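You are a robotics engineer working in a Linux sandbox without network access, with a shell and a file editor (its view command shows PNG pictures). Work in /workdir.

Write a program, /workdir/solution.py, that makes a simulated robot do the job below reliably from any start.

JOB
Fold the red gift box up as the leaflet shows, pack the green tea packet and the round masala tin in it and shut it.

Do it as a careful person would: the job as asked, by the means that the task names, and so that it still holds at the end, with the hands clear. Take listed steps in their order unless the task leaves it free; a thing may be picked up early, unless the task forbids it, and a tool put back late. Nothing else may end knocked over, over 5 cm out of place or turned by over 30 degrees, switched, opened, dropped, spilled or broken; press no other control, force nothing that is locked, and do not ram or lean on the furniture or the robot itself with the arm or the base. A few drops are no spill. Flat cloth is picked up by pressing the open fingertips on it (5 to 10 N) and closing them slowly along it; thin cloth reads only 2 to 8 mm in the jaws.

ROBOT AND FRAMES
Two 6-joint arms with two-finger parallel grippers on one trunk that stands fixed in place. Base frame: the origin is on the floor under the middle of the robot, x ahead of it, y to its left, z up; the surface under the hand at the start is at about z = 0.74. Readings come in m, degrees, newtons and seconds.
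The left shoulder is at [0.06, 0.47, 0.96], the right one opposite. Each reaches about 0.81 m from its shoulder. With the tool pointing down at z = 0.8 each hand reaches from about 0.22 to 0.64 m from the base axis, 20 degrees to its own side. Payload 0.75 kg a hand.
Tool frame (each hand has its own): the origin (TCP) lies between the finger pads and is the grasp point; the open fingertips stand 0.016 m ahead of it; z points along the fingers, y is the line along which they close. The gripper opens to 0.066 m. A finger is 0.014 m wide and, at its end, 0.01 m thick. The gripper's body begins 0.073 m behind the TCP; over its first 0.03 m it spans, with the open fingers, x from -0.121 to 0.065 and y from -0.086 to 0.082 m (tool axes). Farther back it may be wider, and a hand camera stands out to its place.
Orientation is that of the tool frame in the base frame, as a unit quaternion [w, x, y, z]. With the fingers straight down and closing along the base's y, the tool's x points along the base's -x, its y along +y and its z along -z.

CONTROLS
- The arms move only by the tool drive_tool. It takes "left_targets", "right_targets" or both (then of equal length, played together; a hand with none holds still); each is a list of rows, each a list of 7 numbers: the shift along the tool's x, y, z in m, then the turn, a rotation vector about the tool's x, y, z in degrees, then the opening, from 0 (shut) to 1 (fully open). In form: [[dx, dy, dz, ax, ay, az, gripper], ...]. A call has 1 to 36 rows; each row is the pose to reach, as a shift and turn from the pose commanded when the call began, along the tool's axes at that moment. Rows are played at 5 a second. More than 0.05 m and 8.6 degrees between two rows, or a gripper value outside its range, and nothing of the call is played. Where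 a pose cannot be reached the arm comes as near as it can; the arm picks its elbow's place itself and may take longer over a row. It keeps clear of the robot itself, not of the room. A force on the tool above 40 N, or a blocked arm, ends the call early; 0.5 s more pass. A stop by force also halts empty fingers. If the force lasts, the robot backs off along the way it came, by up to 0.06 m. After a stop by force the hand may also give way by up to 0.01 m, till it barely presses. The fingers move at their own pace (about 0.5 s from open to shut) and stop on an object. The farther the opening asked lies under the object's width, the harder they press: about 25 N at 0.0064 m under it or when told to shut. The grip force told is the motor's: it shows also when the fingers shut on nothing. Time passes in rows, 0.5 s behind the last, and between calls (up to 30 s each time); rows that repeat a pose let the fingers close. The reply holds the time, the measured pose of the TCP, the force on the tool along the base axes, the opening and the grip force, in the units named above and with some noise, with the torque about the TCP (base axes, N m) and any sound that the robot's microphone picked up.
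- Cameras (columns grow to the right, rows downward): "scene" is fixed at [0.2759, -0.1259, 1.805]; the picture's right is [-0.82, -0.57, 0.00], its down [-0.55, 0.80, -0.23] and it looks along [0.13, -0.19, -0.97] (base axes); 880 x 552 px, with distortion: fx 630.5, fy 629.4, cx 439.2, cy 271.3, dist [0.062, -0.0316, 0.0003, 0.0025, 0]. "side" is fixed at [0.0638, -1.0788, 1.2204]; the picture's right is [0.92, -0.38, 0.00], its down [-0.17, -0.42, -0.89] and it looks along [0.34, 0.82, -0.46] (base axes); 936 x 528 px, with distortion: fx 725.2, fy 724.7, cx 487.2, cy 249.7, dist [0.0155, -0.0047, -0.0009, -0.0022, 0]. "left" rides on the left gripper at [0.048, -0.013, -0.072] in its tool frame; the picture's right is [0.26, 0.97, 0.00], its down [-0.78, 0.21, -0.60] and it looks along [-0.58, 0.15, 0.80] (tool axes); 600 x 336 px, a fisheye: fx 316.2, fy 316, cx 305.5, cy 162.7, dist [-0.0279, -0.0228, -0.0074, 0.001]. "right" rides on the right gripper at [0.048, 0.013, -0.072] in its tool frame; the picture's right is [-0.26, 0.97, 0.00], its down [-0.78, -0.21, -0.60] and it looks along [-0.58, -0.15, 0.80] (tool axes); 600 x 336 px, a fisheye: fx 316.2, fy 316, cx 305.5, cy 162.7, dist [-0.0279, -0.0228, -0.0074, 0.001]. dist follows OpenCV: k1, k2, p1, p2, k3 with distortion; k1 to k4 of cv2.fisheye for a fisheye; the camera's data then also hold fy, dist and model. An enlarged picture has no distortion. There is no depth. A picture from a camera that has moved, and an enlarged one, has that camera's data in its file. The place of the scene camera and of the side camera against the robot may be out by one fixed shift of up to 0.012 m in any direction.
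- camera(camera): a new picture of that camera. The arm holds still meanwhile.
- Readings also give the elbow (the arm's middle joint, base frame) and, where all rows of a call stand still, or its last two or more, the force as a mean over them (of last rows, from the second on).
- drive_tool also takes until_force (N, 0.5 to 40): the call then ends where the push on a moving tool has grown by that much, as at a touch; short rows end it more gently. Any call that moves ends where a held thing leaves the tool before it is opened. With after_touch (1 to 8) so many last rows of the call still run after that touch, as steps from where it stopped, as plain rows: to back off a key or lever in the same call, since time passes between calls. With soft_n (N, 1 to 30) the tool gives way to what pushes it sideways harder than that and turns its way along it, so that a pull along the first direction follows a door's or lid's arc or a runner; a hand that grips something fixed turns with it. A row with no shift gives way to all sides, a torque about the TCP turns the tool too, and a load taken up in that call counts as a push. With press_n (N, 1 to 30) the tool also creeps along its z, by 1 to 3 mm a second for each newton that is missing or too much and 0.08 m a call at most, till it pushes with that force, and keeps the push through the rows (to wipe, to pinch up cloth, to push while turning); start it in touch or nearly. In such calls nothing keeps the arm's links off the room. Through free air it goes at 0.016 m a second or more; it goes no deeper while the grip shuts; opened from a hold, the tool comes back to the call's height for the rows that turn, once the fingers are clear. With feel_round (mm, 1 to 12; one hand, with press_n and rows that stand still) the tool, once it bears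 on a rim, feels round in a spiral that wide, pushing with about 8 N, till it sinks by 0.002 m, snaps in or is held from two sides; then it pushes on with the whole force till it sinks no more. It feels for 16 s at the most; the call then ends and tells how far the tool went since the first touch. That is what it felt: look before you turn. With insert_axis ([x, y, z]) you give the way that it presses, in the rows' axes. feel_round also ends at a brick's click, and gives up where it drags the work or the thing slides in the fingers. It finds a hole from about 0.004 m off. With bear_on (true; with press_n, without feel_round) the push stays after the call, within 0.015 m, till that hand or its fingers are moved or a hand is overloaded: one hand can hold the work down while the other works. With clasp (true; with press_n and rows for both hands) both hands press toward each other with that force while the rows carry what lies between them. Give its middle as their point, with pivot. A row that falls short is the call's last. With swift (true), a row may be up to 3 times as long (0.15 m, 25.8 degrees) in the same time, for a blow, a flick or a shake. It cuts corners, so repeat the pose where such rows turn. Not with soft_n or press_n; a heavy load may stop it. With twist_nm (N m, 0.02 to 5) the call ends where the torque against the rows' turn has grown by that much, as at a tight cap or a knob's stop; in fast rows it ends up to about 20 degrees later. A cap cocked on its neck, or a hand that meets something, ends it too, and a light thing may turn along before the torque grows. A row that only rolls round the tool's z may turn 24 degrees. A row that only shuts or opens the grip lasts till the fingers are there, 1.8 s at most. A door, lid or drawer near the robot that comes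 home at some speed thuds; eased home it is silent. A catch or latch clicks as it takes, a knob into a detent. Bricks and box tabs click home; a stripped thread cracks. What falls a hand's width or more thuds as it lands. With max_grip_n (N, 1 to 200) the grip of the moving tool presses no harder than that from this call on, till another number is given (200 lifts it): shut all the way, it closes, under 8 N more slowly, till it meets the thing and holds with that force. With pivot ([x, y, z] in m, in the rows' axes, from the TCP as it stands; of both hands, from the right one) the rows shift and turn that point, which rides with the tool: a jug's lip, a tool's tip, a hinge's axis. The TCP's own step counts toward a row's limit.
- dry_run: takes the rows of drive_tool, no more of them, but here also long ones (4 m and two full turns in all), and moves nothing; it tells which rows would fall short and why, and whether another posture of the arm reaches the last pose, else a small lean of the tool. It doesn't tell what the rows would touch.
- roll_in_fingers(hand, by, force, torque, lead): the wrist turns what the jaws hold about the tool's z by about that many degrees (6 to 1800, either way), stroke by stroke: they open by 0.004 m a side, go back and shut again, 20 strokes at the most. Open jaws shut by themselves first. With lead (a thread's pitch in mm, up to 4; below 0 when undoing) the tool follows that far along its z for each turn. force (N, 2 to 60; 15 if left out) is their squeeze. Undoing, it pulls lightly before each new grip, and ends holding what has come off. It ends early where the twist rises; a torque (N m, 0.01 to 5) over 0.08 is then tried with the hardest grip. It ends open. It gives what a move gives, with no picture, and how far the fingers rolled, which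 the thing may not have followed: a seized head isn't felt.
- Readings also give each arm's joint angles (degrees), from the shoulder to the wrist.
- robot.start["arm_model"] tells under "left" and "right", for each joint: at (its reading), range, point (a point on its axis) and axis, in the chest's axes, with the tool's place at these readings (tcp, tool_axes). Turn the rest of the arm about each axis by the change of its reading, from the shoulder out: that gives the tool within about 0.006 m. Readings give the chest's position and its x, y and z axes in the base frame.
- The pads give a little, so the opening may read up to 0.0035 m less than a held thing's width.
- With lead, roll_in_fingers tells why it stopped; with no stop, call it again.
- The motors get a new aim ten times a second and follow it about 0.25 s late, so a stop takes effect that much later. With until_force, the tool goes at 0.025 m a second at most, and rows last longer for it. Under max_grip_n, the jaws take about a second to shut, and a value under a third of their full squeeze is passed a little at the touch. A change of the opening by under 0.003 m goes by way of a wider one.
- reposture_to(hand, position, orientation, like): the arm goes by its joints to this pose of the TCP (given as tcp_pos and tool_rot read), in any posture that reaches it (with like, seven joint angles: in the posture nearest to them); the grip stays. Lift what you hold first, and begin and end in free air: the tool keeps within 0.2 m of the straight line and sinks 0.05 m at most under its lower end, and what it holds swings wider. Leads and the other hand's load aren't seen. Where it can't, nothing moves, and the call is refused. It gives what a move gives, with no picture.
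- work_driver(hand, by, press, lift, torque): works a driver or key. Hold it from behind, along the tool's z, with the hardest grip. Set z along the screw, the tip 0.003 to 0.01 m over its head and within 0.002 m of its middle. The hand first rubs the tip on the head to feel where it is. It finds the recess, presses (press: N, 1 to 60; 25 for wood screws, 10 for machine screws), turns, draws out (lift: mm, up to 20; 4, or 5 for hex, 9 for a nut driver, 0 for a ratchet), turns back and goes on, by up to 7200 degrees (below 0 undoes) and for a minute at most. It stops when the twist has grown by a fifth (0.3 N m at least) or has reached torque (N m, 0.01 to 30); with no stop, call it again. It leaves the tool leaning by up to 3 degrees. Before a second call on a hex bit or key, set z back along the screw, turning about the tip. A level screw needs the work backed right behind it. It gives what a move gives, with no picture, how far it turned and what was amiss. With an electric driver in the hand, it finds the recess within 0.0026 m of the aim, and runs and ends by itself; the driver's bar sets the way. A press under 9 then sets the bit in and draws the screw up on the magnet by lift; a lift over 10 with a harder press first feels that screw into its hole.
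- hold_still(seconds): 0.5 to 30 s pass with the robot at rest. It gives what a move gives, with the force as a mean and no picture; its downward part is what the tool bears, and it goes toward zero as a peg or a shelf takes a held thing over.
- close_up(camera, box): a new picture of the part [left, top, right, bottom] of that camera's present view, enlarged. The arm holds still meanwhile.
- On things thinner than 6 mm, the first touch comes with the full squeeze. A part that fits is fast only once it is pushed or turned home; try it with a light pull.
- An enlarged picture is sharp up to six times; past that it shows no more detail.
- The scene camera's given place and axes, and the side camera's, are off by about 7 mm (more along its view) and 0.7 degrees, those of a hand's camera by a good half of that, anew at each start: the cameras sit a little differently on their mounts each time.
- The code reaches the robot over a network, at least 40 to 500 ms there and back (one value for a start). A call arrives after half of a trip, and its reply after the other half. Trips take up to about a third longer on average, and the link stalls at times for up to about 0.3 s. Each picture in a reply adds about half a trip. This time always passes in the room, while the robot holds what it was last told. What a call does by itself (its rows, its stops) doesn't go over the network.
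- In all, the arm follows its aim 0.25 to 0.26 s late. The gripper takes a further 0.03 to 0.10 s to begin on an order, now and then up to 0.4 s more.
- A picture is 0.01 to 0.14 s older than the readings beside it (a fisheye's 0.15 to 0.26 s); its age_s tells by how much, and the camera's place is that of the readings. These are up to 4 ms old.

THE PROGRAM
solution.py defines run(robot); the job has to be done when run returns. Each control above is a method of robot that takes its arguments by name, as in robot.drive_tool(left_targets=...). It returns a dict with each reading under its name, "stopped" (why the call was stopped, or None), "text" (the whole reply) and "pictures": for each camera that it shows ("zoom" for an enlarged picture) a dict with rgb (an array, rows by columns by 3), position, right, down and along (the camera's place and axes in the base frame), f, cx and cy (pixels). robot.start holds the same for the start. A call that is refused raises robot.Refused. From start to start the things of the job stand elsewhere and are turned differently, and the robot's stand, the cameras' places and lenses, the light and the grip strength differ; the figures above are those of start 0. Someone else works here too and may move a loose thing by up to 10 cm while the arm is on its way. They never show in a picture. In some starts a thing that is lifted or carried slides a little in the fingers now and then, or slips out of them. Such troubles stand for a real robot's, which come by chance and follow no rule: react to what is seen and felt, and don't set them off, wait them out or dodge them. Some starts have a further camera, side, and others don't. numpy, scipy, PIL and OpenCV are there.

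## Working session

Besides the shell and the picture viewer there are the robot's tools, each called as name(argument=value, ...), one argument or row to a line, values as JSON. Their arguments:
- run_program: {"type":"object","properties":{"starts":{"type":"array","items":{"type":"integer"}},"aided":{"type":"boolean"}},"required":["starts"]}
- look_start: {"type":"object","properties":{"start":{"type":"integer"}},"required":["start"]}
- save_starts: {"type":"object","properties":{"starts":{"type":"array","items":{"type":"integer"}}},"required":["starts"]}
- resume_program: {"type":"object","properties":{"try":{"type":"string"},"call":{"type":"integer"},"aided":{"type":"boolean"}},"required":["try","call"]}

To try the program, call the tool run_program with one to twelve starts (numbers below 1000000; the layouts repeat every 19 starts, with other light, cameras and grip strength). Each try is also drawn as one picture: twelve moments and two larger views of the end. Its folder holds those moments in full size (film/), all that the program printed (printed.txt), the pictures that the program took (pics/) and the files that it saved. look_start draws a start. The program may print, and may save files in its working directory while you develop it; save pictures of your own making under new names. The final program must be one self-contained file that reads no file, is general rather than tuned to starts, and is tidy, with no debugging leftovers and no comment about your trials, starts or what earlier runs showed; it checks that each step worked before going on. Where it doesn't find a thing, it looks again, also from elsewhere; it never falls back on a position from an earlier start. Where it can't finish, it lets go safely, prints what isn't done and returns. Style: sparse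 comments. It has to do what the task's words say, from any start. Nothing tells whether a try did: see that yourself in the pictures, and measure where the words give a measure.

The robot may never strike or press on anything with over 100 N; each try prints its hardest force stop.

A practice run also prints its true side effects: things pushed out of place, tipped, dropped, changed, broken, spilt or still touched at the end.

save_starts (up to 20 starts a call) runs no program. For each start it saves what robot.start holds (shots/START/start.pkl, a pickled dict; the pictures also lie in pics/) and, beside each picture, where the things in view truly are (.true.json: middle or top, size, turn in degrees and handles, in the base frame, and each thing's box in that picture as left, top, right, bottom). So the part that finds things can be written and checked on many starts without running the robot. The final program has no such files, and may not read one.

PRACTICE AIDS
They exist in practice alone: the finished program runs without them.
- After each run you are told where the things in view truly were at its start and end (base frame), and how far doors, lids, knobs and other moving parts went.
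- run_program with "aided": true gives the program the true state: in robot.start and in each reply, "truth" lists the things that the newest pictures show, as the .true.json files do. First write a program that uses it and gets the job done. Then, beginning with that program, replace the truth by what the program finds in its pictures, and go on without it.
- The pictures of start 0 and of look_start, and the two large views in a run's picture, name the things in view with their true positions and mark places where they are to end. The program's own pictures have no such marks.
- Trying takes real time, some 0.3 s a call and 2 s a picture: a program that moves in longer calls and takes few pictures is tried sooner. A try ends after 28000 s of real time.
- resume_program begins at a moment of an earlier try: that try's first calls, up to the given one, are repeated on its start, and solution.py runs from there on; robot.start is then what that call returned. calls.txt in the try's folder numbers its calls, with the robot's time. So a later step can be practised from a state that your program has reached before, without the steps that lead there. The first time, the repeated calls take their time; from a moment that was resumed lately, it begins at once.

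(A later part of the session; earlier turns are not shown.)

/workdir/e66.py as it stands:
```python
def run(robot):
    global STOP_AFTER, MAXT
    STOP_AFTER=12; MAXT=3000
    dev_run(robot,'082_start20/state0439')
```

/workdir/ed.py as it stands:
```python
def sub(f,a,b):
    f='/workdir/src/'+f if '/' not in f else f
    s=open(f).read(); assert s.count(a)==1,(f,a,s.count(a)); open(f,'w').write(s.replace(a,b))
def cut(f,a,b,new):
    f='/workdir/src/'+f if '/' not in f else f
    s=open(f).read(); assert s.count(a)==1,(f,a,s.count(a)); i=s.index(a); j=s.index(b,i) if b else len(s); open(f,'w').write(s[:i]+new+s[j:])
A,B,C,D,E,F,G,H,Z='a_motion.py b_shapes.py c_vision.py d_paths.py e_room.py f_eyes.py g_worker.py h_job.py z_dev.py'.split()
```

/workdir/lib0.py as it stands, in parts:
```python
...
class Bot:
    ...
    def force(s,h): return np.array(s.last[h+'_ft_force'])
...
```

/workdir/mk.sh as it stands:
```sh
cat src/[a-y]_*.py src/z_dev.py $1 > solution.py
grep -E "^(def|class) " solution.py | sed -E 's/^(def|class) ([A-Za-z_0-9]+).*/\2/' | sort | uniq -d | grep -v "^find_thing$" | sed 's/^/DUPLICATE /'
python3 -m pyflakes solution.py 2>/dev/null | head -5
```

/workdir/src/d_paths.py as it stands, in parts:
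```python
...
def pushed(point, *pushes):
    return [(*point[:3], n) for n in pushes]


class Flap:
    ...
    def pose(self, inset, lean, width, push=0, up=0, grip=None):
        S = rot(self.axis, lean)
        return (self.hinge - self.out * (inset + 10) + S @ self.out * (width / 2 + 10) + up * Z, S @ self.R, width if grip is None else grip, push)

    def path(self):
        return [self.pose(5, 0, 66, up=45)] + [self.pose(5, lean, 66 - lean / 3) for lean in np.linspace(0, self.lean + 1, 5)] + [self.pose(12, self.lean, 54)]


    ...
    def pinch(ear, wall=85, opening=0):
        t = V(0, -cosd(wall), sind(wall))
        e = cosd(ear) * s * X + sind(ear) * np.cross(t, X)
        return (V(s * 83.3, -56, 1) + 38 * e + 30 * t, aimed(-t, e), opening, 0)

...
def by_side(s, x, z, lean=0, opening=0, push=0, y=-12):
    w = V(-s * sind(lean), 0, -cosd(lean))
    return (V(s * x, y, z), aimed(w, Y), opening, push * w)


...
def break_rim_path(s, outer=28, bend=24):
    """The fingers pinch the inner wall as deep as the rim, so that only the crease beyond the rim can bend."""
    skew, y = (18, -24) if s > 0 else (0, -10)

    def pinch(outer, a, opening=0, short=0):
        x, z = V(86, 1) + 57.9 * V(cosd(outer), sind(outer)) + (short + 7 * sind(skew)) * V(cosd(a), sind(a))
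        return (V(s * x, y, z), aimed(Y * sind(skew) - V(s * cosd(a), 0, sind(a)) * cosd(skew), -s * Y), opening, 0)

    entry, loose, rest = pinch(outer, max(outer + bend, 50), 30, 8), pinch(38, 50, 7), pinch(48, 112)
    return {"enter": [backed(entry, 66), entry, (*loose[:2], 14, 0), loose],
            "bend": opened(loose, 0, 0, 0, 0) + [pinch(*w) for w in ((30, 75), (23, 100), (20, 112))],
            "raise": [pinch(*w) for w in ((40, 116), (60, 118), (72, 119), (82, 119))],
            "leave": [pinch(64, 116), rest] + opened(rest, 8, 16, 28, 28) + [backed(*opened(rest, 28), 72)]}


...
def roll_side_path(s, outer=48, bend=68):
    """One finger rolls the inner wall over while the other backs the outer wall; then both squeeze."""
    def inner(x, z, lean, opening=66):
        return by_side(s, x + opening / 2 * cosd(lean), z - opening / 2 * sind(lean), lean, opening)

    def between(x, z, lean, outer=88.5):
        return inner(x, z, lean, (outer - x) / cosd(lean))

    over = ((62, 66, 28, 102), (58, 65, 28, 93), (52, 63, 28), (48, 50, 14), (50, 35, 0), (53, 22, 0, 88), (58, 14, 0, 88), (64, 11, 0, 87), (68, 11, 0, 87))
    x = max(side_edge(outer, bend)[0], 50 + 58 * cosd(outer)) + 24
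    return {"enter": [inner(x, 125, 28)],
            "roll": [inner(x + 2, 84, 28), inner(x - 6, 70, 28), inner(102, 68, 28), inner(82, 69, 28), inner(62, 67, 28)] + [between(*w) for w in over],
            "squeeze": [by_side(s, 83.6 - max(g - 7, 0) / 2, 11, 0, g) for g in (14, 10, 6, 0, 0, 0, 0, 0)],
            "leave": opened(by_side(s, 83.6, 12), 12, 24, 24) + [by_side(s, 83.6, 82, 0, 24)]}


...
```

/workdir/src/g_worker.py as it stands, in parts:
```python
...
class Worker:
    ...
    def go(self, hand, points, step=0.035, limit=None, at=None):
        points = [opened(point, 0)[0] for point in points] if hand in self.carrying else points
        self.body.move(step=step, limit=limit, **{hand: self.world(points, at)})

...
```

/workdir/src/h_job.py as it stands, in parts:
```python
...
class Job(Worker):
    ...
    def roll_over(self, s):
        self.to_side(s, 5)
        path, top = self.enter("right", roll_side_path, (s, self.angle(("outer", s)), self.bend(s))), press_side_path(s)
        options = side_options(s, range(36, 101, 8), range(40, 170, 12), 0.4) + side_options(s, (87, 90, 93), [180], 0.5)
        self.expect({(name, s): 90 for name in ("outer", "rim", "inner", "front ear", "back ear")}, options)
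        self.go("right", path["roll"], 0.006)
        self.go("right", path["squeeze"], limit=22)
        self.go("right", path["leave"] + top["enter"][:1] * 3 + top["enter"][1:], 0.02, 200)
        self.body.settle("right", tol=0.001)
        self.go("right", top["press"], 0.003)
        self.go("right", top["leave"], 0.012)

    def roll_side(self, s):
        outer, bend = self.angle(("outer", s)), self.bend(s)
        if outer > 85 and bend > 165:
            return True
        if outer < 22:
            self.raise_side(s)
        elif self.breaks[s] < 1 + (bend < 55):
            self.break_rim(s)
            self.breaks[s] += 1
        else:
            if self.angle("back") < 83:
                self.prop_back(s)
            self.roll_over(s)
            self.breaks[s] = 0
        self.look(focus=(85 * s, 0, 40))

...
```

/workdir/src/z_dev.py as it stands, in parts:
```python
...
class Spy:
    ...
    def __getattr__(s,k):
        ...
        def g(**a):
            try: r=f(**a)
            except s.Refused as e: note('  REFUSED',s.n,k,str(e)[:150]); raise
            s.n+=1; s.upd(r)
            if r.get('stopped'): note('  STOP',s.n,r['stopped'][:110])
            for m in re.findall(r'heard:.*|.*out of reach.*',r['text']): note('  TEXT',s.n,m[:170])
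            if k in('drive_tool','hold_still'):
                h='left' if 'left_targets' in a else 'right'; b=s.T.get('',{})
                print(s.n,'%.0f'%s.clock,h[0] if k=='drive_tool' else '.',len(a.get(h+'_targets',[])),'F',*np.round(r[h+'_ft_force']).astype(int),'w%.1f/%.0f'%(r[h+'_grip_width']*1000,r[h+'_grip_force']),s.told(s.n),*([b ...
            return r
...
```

View /workdir/runs/083_start20/film.png

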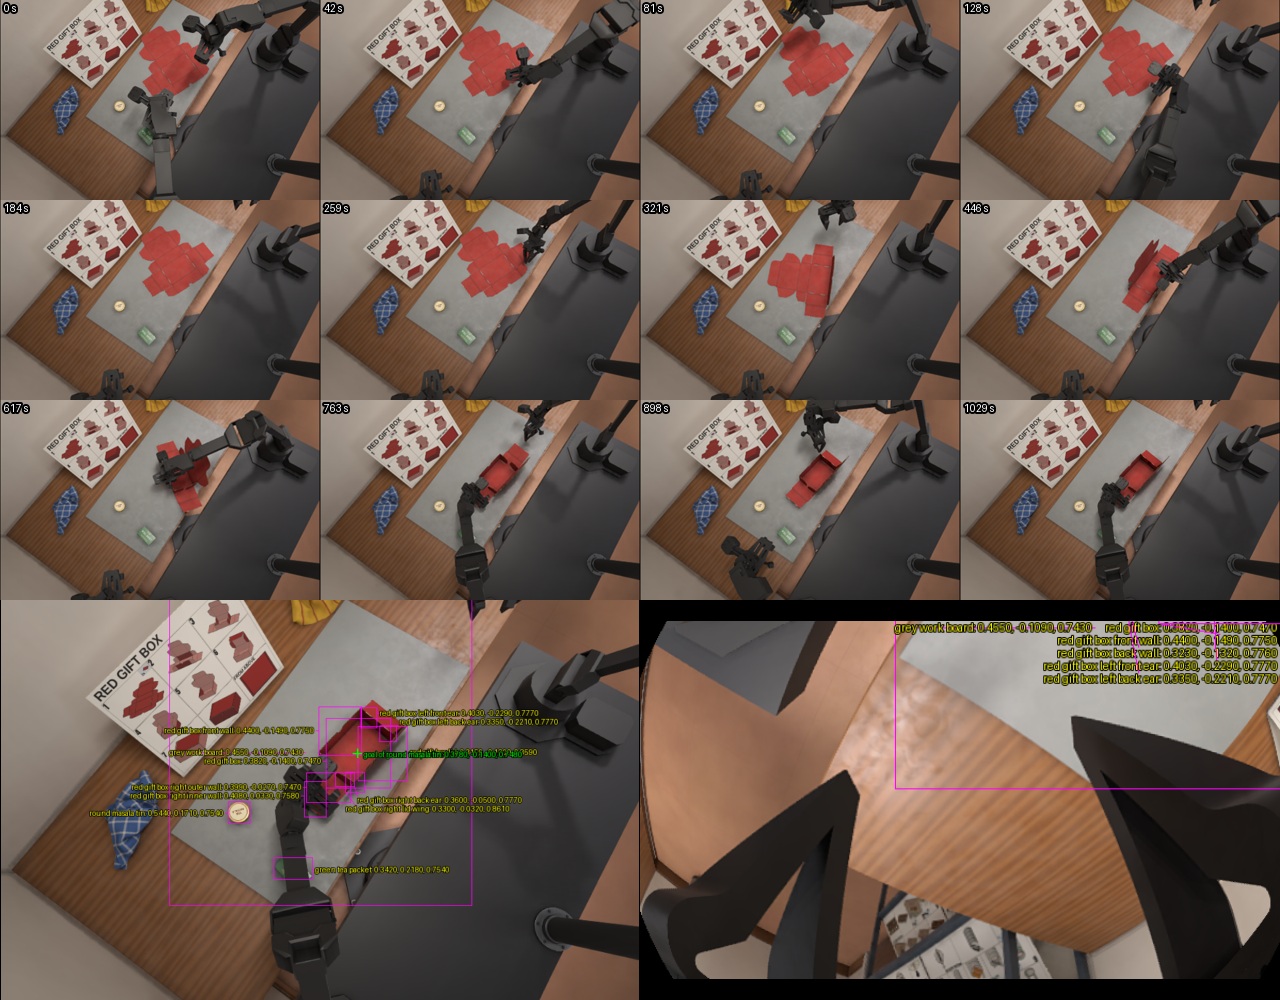

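```bash
cd /workdir; sed -n 120,280p src/a_motion.py; grep -h "heard" runs/0[4-8]*/log.txt | cut -c1-60 | sort | uniq -c | sort -rn | head; cat mockA.txt | tail -n 32 | cut -c1-150; tail -n 12 mockB.txt | cut -c1-150
```

```text
    def nearest(self, p, R, q):
        both, room = self.ik(np.array([p, p]), np.array([R, R]), np.array([False, True]))
        k = np.abs(both - q).sum(1).argmin()
        return both[k], room[k]

    def read(self, reply):
        h = self.hand
        w, x, y, z = reply[h + "_tool_rot"]
        R = Rot.from_quat([x, y, z, w]).as_matrix()
        self.told = (np.array(reply[h + "_tcp_pos"]) + TIP * R[:, 2], R)
        q = np.radians(reply[h + "_joint angles"])[JOINTS] * self.sign
        fine = self.nearest(*self.told, q)[0]
        self.q = fine if np.abs(fine - q).max() < 0.02 else q
        self.width = reply[h + "_grip_width"]
        self.force, self.torque = np.array(reply[h + "_ft_force"]), np.array(reply[h + "_wrist_torque"])

    def sync(self, cmd=None):
        self.cmd = cmd or self.told
        self.aim = self.q + self.offset
        self.way = np.zeros(6)
        self.push = np.zeros(3)

    def pose(self):
        return self.fk(self.q + self.offset)

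    def goal(self):
        return self.fk(self.aim)

    def plan(self, points, step, turn):
        """Joint rows along straight lines through (place, orientation, opening, push) points."""
        (p0, R0), g0, f0, q, rows = self.goal(), self.grip, self.push, self.aim, []
        for point in points:
            p, R, g, f = (*point, None, None, None)[:4]
            f = f0 if f is None else np.asarray(f, float)
            p = p0 if p is None else np.asarray(p, float)
            R = R0 if R is None else R
            g = g0 if g is None else g
            r = log(R0.T @ R)
            n = int(np.ceil(max(np.linalg.norm(p - p0) / step, np.degrees(np.linalg.norm(r)) / turn, 1) - 1e-3))
            for t in np.arange(1, n + 1) / n:
                last, (q, room) = q, self.nearest(p0 + (p - p0) * t, R0 @ exp(r * t), q)
                if room < -0.01 or np.abs(q - last).max() > 1.5:
                    raise Trouble("the %s hand can't reach %s" % (self.hand, np.round(p0 + (p - p0) * t, 3)))
                rows.append((q, g0 + (g - g0) * t, f0 + (f - f0) * t))
            p0, R0, g0, f0 = p, R, g, f
        return rows

    def lead(self, q):
        """The command that brings the joints to q against their friction."""
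        self.way = np.clip(self.way + (q - self.aim) / np.radians(0.04), -1, 1)
        self.aim = q
        p, R, P, axes = self.links(q)
        give = np.cross(axes, p - P) @ self.push / STIFF
        masses = (((P[1] + P[2]) / 2, 2), (P[2] + 0.55 * (P[4] - P[2]), 4), (P[4] + R @ [-0.012, 0, 0.075], 6))
        load = sum(-9.81 * np.cross(axes, c - P)[:, 2] * (np.arange(6) < n) for c, n in masses)
        return self.fk(q - self.offset + self.bias + (PLAY + LOADED_PLAY * np.abs(load)) * self.way - SAG * load + give)


class Body:
    def __init__(self, robot):
        self.robot = robot
        self.arm = {h: Arm(robot.start, h) for h in HANDS}
        self.reply, self.clicks = robot.start, 0

    def move(self, step=0.035, turn=6.5, limit=None, **points):
        return self.play({h: self.arm[h].plan(p, step, turn) for h, p in points.items()}, limit)

    def commands(self, rows):
        """The poses to command for joint rows of one hand or both, in steps that the robot takes."""
        last = {h: (*self.arm[h].cmd, self.arm[h].grip) for h in rows}
        for i in range(max(map(len, rows.values()))):
            new, n = {}, 1
            for h in rows:
                arm = self.arm[h]
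                q, grip, arm.push = rows[h][min(i, len(rows[h]) - 1)]
                # The jaws make a change of under 3 mm by way of a wider opening.
                if abs(grip - arm.grip) > 0.0031:
                    arm.grip = grip if grip > 0.0031 else 0.0
                p, R = arm.lead(q)
                turn = log(last[h][1].T @ R)
                new[h] = p, turn
                n = max(n, np.linalg.norm(p - last[h][0]) / 0.045, np.degrees(np.linalg.norm(turn)) / 8.2)
            n = int(np.ceil(n))
            for t in np.arange(1, n + 1) / n:
                row = {h: (last[h][0] + (p - last[h][0]) * t, last[h][1] @ exp(turn * t), self.arm[h].grip) for h, (p, turn) in new.items()}
                yield row
            last = row

    def send(self, todo, limit):
        """Plays as many commands as fit in one call, and tells how many."""
        args, base = {h + "_targets": [] for h in todo[0]}, {h: self.arm[h].cmd for h in todo[0]}
        for n, row in enumerate(todo[:36], 1):
            for h, (p, R, grip) in row.items():
                p0, R0 = base[h]
                self.arm[h].cmd = p, R
                shift = R0.T @ (p - TIP * R[:, 2] - p0 + TIP * R0[:, 2])
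                args[h + "_targets"].append([*map(float, shift), *map(float, np.degrees(log(R0.T @ R))), float(np.clip(grip / OPEN, 0, 1))])
            if max(np.linalg.norm(targets[-1][3:6]) for targets in args.values()) > 100:
                break
        self.take(self.robot.drive_tool(**args, **({"max_grip_n": limit} if limit else {})))
        return n

    def play(self, rows, limit=None):
        todo = list(self.commands(rows))
        while todo:
            others = {h: (*arm.cmd, arm.grip) for h, arm in self.arm.items() if h not in rows}
            n, stop = self.send(todo, limit), self.reply["stopped"]
            short = [h for h in rows if h + " hand out of reach" in self.reply["text"]]
            if stop:
                for arm in self.arm.values():
                    arm.cmd = arm.told
                if others:
                    self.send([others], None)
            if stop and "left the tool" in stop:
                n = int(re.search(r"row (\d+)", stop).group(1))
                todo = todo[min(n, len(todo) - 1):]
                continue
            if stop or short:
                for h in rows:
                    self.arm[h].sync()
                raise Trouble("a hand was stopped" if stop else "a hand fell short of its aim")
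            todo = todo[n:]

    def repose(self, hand, q):
        arm = self.arm[hand]
        p, R = arm.fk(q - arm.offset)
        x, y, z, w = Rot.from_matrix(R).as_quat()
        like = np.insert(np.degrees((q - arm.offset) * arm.sign), 2, 0)
        self.take(self.robot.reposture_to(hand=hand, position=(p - TIP * R[:, 2]).tolist(), orientation=[w, x, y, z], like=like.tolist()))
        arm.sync((p, R))
        arm.aim = q

    def take(self, reply):
        self.reply = reply
        self.clicks += bool(re.search(r"heard:.*click", reply["text"]))
        for arm in self.arm.values():
            arm.read(reply)

    def settle(self, *hands, tol=0.0008, tries=3):
        """Work the last millimetres off; only for hands that are in free air."""
        for _ in range(tries):
            rows = {}
            for h in hands:
                arm = self.arm[h]
                (p, R), (a, A) = arm.pose(), arm.goal()
                if np.linalg.norm(p - a) < tol and np.linalg.norm(log(R @ A.T)) < tol / 0.15:
                    continue
                e = arm.aim - arm.q - arm.offset
                big = np.abs(e) > np.radians(0.03)
                onward = big & (e * arm.way > 0) & (np.abs(arm.way) > 0.9)
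                arm.bias = np.clip(arm.bias + np.where(onward, e, 0), -0.03, 0.03)
                arm.way = np.where(big, np.sign(e), arm.way)
                rows[h] = [(arm.aim, arm.grip, arm.push)]
            if not rows:
                break
            self.play(rows)
      1 heard: click, click
      1 down 27 t 374.4 e [ 0.9 -0.4  4.4] F [-0.8 -0.1 31. ] w 6.1 
      1   TEXT 49 heard: thud
LAYOUT 1
   get_ready right sim 67 cpu 5  15 views
   clear_place sim 0 cpu 0 
   get_ready left sim 42 cpu 3  11 views
   make_handle sim 28 cpu 2  L
   raise_wall front sim 72 cpu 4  [r[100. -89.] [ 0.375 -0.14 -60. ]] L L
   raise_wall back sim 99 cpu 7  [r[ 28. -59.] [ 0.33 -0.16 -105. ]] L L L
   crease_side 1 sim 58 cpu 6  [r[-28. -59.] [ 0.39 -0.14 -112.5 ]] L L
   fold_ear back 1 sim 52 cpu 3  L
   fold_ear front 1 sim 37 cpu 1  L
   crease_side -1 sim 69 cpu 4  [r[ 28. -59.] [ 0.39 -0.14 -277.5 ]] L L
   fold_ear back -1 sim 54 cpu 4  L
   fold_ear front -1 sim 39 cpu 1  L
   roll_side -1 sim 111 cpu 4  L L L
   roll_side 1 sim 169 cpu 16  L [r[ 28. -59.] [ 0.39 -0.2 -412.5 ]] L L L L
   pack round masala tin sim 85 cpu 6  [r[ 28. -59.] [ 0.345 -0.04 -450. ]] L pick('left', 300, 20, 0) downNone L
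   make_room sim 25 cpu 0  L
   pack green tea packet sim 44 cpu 3  pick('left', 180, 12, 0) downNone L
   fold_wing -1 sim 66 cpu 3  L
   fold_wing 1 sim 56 cpu 3  L
   fold_tuck sim 50 cpu 3  [r[ 28. -59.] [ 0.39 -0.14 -457.5 ]] L L
   shut_lid sim 32 cpu 1  L
  total sim 1258 calls 375 cpu 82
   fold_ear back -1 sim 54 cpu 4  L
   fold_ear front -1 sim 39 cpu 1  L
   roll_side -1 sim 111 cpu 4  L L L
   roll_side 1 sim 232 cpu 21  L [r[ 28. -59.] [ 0.405 -0.16 -97.5 ]] L L L [r[ 28. -59.] [ 0.39 -0.2 -52.5 ]] L L L
   pack round masala tin sim 93 cpu 11  [r[ 28. -59.] [ 0.405 -0.16 -60. ]] L pick('right', 330, 20, 0) downNone L
   make_room sim 21 cpu 0  L
   pack green tea packet sim 43 cpu 2  pick('right', 180, 12, 0) downNone L
   fold_wing -1 sim 74 cpu 4  [r[ 28. -59.] [ 0.405 -0.16 -75. ]] L L
   fold_wing 1 sim 90 cpu 6  [r[ 28. -59.] [ 0.405 -0.16 -90. ]] L L
   fold_tuck sim 26 cpu 1  L
   shut_lid sim 32 cpu 1  L
  total sim 1469 calls 447 cpu 112
```

```bash
cd /workdir; export OMP_NUM_THREADS=1; python3 - <<'E'
from ed import *
sub(D,'''    def pinch(outer, a, opening=0, short=0):
        x, z''','''    def pinch(outer, a, opening=0, short=1.5):
        x, z''')
sub(D,"((30, 75), (23, 100), (20, 112))","((30, 75), (23, 100), (19, 119))")
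sub(D,"((40, 116), (60, 118), (72, 119), (82, 119))","((40, 120), (60, 121), (72, 122), (82, 122))")
sub(D,'''"squeeze": [by_side(s, 83.6 - max(g - 7, 0) / 2, 11, 0, g) for g in (14, 10, 6, 0, 0, 0, 0, 0)],''','''"squeeze": [by_side(s, 83.6 - max(g - 7, 0) / 2, 12, 0, g) for g in (14, 10, 6, 0, 0, 0, 0, 0)],''')
sub(D,"(64, 11, 0, 87), (68, 11, 0, 87))","(64, 12, 0, 87), (68, 12, 0, 87))")
sub(H,'''        self.go("right", path["squeeze"], limit=22)
''','''        self.go("right", path["squeeze"], limit=22)
        # The gripping pads slide down, which drags the inner wall's tabs into their slots.
        arm = self.arm["right"]
        height = arm.pose()[0][2]
        for push in range(10, 56, 9):
            self.go("right", pushed(path["squeeze"][-1], push, push), limit=15)
            if arm.force[2] > 27 or arm.pose()[0][2] < height - 0.005:
                break
        self.go("right", pushed(path["squeeze"][-1], push / 2, 0))
''')
sub(H,"elif self.breaks[s] < 1 + (bend < 55):","elif bend < 55 or bend < 75 and not self.breaks[s]:")
sub(H,"            self.roll_over(s)\n            self.breaks[s] = 0\n","            self.roll_over(s)\n")
sub(H,"elif bend < 55 or bend < 75 and not self.breaks[s]:","elif self.breaks[s] < (bend < 55) + (bend < 75):")
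sub(Z,"'w%.1f/%.0f'%(r[h+'_grip_width']*1000,r[h+'_grip_force']),","'w%.1f/%.0f'%(r[h+'_grip_width']*1000,r[h+'_grip_force']),'z%.1f'%(r[h+'_tcp_pos'][2]*1000-762),")
E
sed -i 's/STOP_AFTER=12/STOP_AFTER=20/' e66.py; sh mk.sh e66.py
```

```text
(no output)
```

resume_program(
  try="082_start20",
  call=439,
  aided=true,
)

```text
start 20: the program ran to its end; ended at 1502 s after 356 calls; force stops 0; side effects: none; picture: runs/084_start20/film.png
truly, at the start (base frame, m): red gift box middle [0.402, -0.178, 0.747], turned -112.0 degrees; green tea packet middle [0.342, 0.217, 0.754], turned -12.0 degrees; red gift box inside top [0.405, -0.179, 0.748], turned -112.0 degrees; round masala tin middle [0.544, 0.171, 0.754], turned 52.0 degrees; red gift box left front ear middle [0.364, -0.046, 0.747], turned to -0.0 degrees (shut 90.0, open 0.0); red gift box left inner wall middle [0.467, -0.013, 0.747], turned to -0.0 degrees (shut 90.0, open 0.0); red gift box front wall middle [0.323, -0.146, 0.747], turned to 0.0 degrees (shut 90.0, open 0.0); red gift box left wall top middle [0.456, -0.042, 0.747], turned to -0.0 degrees (shut 90.0, open 0.0); red gift box right front ear middle [0.284, -0.247, 0.747], turned to -0.0 degrees (shut 90.0, open 0.0); red gift box left outer wall middle [0.444, -0.071, 0.747], turned to 0.0 degrees (shut 90.0, open 0.0); red gift box right outer wall middle [0.359, -0.284, 0.747], turned to 0.0 degrees (shut 90.0, open 0.0); red gift box right wall top middle [0.348, -0.314, 0.747], turned to -0.0 degrees (shut 90.0, open 0.0); grey work board middle [0.454, -0.11, 0.743], turned -90.0 degrees; red gift box back wall middle [0.481, -0.209, 0.747], turned to -0.0 degrees (shut 90.0, open 0.0); red gift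 box right inner wall middle [0.336, -0.342, 0.747], turned to -0.0 degrees (shut 90.0, open 0.0); red gift box right back ear middle [0.439, -0.309, 0.747], turned to 0.0 degrees (shut 90.0, open 0.0)
truly, at the end (base frame, m): red gift box middle [0.377, -0.165, 0.747], turned -89.0 degrees; green tea packet middle [0.382, -0.14, 0.756], turned 180.0 degrees; red gift box inside top [0.381, -0.165, 0.748], turned -89.0 degrees; round masala tin middle [0.392, -0.207, 0.756], turned 116.0 degrees; red gift box right wall top middle [0.378, -0.249, 0.805], turned to 89.6 degrees (shut 90.0, open 0.0); red gift box right front ear middle [0.346, -0.249, 0.775], turned to 89.5 degrees (shut 90.0, open 0.0); red gift box right outer wall middle [0.378, -0.252, 0.776], turned to 89.5 degrees (shut 90.0, open 0.0); red gift box right inner wall middle [0.378, -0.246, 0.777], turned to 89.7 degrees (shut 90.0, open 0.0); red gift box right lid wing middle [0.383, -0.242, 0.781], turned to 93.0 degrees (shut 90.0, open 0.0); red gift box right back ear middle [0.412, -0.249, 0.776], turned to 89.5 degrees (shut 90.0, open 0.0); red gift box lid middle [0.383, -0.165, 0.803], turned to 97.1 degrees (shut 90.0, open 0.0); red gift box front wall middle [0.321, -0.166, 0.776], turned to 89.4 degrees (shut 90.0, open 0.0); red gift box tuck flap middle [0.326, -0.166, 0.775], turned to 81.9 degrees (shut 90.0, open 0.0); red gift box back wall middle [0.435, -0.165, 0.776], turned to 85.0 degrees (shut 90.0, open 0.0)
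truly, parts that move: red gift box left front ear turns from 90 (shut) to 0 (open) degrees: -0 at the start, -0 to 89.8 on the way, 89.5 at the end; red gift box left inner wall turns from 90 (shut) to 0 (open) degrees: -0 at the start, -0 to 108.1 on the way, 92.6 at the end; red gift box front wall turns from 90 (shut) to 0 (open) degrees: 0 at the start, 0 to 91.2 on the way, 89.4 at the end; red gift box left wall top turns from 90 (shut) to 0 (open) degrees: -0 at the start, -0.7 to 88.4 on the way, 86.7 at the end; red gift box right front ear turns from 90 (shut) to 0 (open) degrees: -0 at the start, -0 to 89.5 on the way, 89.5 at the end; red gift box left outer wall turns from 90 (shut) to 0 (open) degrees: 0 at the start, 0 to 90.3 on the way, 89.5 at the end; red gift box right outer wall turns from 90 (shut) to 0 (open) degrees: 0 at the start, -2 to 89.8 on the way, 89.5 at the end; red gift box right wall top turns from 90 (shut) to 0 (open) degrees: -0 at the start, -1.2 to 93.2 on the way, 89.6 at the end
```

```bash
cd /workdir; cut -c1-210 runs/084_start20/log.txt; cat runs/084_start20/printed.txt
```

```text
RESUMED 082_start20/state0439
STEP 12 roll_side -1 call 439 t789
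   glance 444 t797 316/361 e -0.2 -1.4 -0.6  
   look 461 t828 332/389 e -0.4 0.1 -0.6 i-+5  | f85 b79 fe+88 be+84 i+22 fe-88 be-82 o-43 r-49 i-17
STEP 12 roll_side -1 call 461 t828
   glance 466 t842 321/365 e -0.1 0.3 -0.6 i-+5  
   glance 476 t857 357/382 e -0.1 -0.7 -0.5 r--3 i-+4  
  TEXT 487 heard: click, click
   look 500 t897 563/620 e -0.6 -0.2 0.1 r--57 i--94 FIXED | f85 b84 fe+88 be+84 i+22 fe-89 be-89 o-90 r-87 i-92
STEP 12 roll_side -1 call 500 t897
STEP 13 roll_side 1 call 500 t897
   look 507 t915 569/601 e -0.3 -0.0 -0.7  | f85 b84 fe+88 be+84 i+22 fe-89 be-89 o-90 r-87 i-92
   thing 508 mas 120 0 score 0.76 err [ 4.1 -2.   0. ]
   thing 508 tea 120 0 score 0.44 err [ 6.7  0.8 -1.5]
  slide 508 right [ 28. -60.  38.] 0 [   0.392   -0.138 -277.973] [   0.42   -0.02 -112.5 ]
   glance 512 t933 524/539 e -0.9 -0.3 -0.7  
   look 522 t954 637/695 e 0.4 1.9 -0.4  | f84 b84 fe+88 be+84 i+22 fe-89 be-89 o-90 r-87 i-92
  slid off by [-0.2  0.1 -0.1]
   glance 529 t975 333/384 e 0.9 4.9 -0.3 be--12 FIXED 
   glance 538 t988 401/461 e -0.6 1.2 -0.9  
   look 553 t1012 475/538 e -0.2 1.0 -0.9  | f89 b84 fe+88 be+84 o+27 i+23 fe-90 be-89 o-90 r-87 i-92
STEP 13 roll_side 1 call 553 t1012
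   glance 559 t1025 385/433 e -0.9 0.3 0.2  
   look 574 t1055 449/563 e 0.9 1.2 -0.4  | f91 b84 fe+88 be+84 o+42 r+46 i+19 fe-90 be-90 o-90 r-87 i-92
STEP 13 roll_side 1 call 574 t1055
   glance 579 t1069 348/405 e 0.4 0.1 -0.4 r+-5 i++4  
  TEXT 587 heard: click, click
   look 599 t1103 451/505 e -1.2 1.2 0.0  | f89 b85 fe+90 be+90 o+90 r+90 i+90 fe-90 be-90 o-90 r-87 i-92
STEP 13 roll_side 1 call 599 t1103
STEP 14 pack round masala tin call 599 t1103
   thing 607 mas 42 0 score 0.88 err [ 2.2 -1.2  0. ]
   glance 621 t1164 283/304 e -0.1 1.2 -0.7  
   thing 625 mas 18 88 score 0.95 err [0.3 0.3 0. ]
   look 633 t1179 579/650 e -0.5 1.8 -0.6  | f89 b85 fe+90 be+90 o+90 r+90 i+90 fe-90 be-90 o-90 r-87 i-92
   thing 633 mas 54 2 score 0.78 err [ 1.7 -2.   0. ]
   thing 633 mas 54 2 score 0.37 err [7.1 1.3 0. ]
STEP 14 pack round masala tin call 633 t1179
STEP 15 make_room call 633 t1179
   glance 637 t1189 254/349 e -1.2 1.5 -0.7 be--7  
   look 647 t1203 584/652 e -0.7 1.9 -0.6  | f89 b85 fe+90 be+90 o+90 r+90 i+90 fe-90 be-90 o-90 r-87 i-92
   thing 647 mas 54 2 score 0.54 err [ 2.6 -1.   0. ]
   thing 647 mas 54 2 score 0.18 err [5.9 6.4 0. ]
STEP 15 make_room call 647 t1203
STEP 16 pack green tea packet call 647 t1203
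   thing 652 tea 42 0 score 0.64 err [ 3.6 -0.4  0.3]
   glance 664 t1240 238/269 e -0.4 1.1 -0.7 be--6  
   thing 669 tea 18 88 score 0.53 err [ 0.9  0.1 -0.6]
   look 679 t1257 517/590 e 0.3 1.4 -0.9  | f89 b85 fe+90 be+90 o+90 r+90 i+90 fe-90 be-90 o-90 r-87 i-92
   thing 679 tea 54 2 score 0.70 err [ 4.  -2.   0.4]
   thing 679 tea 54 2 score 0.46 err [-0.  -0.7  0.4]
STEP 16 pack green tea packet call 679 t1257
STEP 17 fold_wing -1 call 679 t1257
  slide 679 right [ 28. -57.  38.] 0 [   0.419   -0.016 -113.123] [  0.42  -0.02 -97.5 ]
   glance 687 t1284 364/384 e 0.5 0.8 -0.9  
   look 698 t1298 520/612 e 0.0 3.0 -0.6  | f89 b85 fe+90 be+90 o+90 r+90 i+90 fe-90 be-90 o-90 r-87 i-92
  slid off by [ 1.2  0.7 -0.4]
   glance 702 t1308 369/413 e 0.0 1.3 -0.5  
   glance 712 t1322 378/413 e 0.8 1.9 -0.4  
   look 724 t1351 475/540 e -0.5 1.3 -0.6 be--3 w--57 FIXED | f90 b85 fe+90 be+90 o+90 r+90 i+90 fe-90 be-90 w-94 o-90 r-87 i-92
STEP 17 fold_wing -1 call 724 t1351
STEP 18 fold_wing 1 call 724 t1351
   glance 728 t1361 377/437 e 1.3 1.3 -0.6 fe++3  
   glance 738 t1376 347/400 e 1.1 1.2 -0.6 fe++3  
   look 750 t1407 509/581 e 0.8 2.0 -0.4 fe+-10 FIXED | f90 b85 fe+90 be+90 w+93 o+90 r+90 i+90 fe-90 be-90 w-94 o-90 r-87 i-93
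STEP 18 fold_wing 1 call 750 t1407
STEP 19 fold_tuck call 750 t1407
  slide 750 right [ 28. -56.  38.] 0 [  0.423  -0.019 -97.684] [  0.39  -0.16 -90.  ]
   glance 754 t1419 353/397 e 0.3 1.6 -0.4  
   look 763 t1433 522/603 e 1.0 0.8 -0.7  | f90 b85 fe+90 be+90 w+93 o+90 r+90 i+90 fe-90 be-90 w-94 o-90 r-87 i-93
  slid off by [-0.1 -0.2  0. ]
   glance 767 t1442 354/410 e 0.4 0.6 -0.9 be--18 FIXED 
   look 777 t1462 556/630 e -0.7 0.7 -0.3  | f90 b85 t49 fe+90 be+90 w+93 o+90 r+90 i+90 fe-90 be-90 w-94 o-90 r-87 i-93
STEP 19 fold_tuck call 777 t1462
STEP 20 shut_lid call 777 t1462
   glance 781 t1470 429/472 e 0.1 0.0 -0.4  
   look 793 t1493 524/582 e 0.7 0.5 -0.7 t+7 be++9 FIXED | f89 b85 l97 t82 fe+90 be+90 w+93 o+90 r+90 i+90 fe-90 be-90 w-94 o-90 r-87 i-93
STEP 20 shut_lid call 793 t1493
END 795 t1502 f89 b85 l97 t82 fe+90 be+90 w+93 o+90 r+90 i+90 fe-90 be-90 w-94 o-90 r-87 i-93
```

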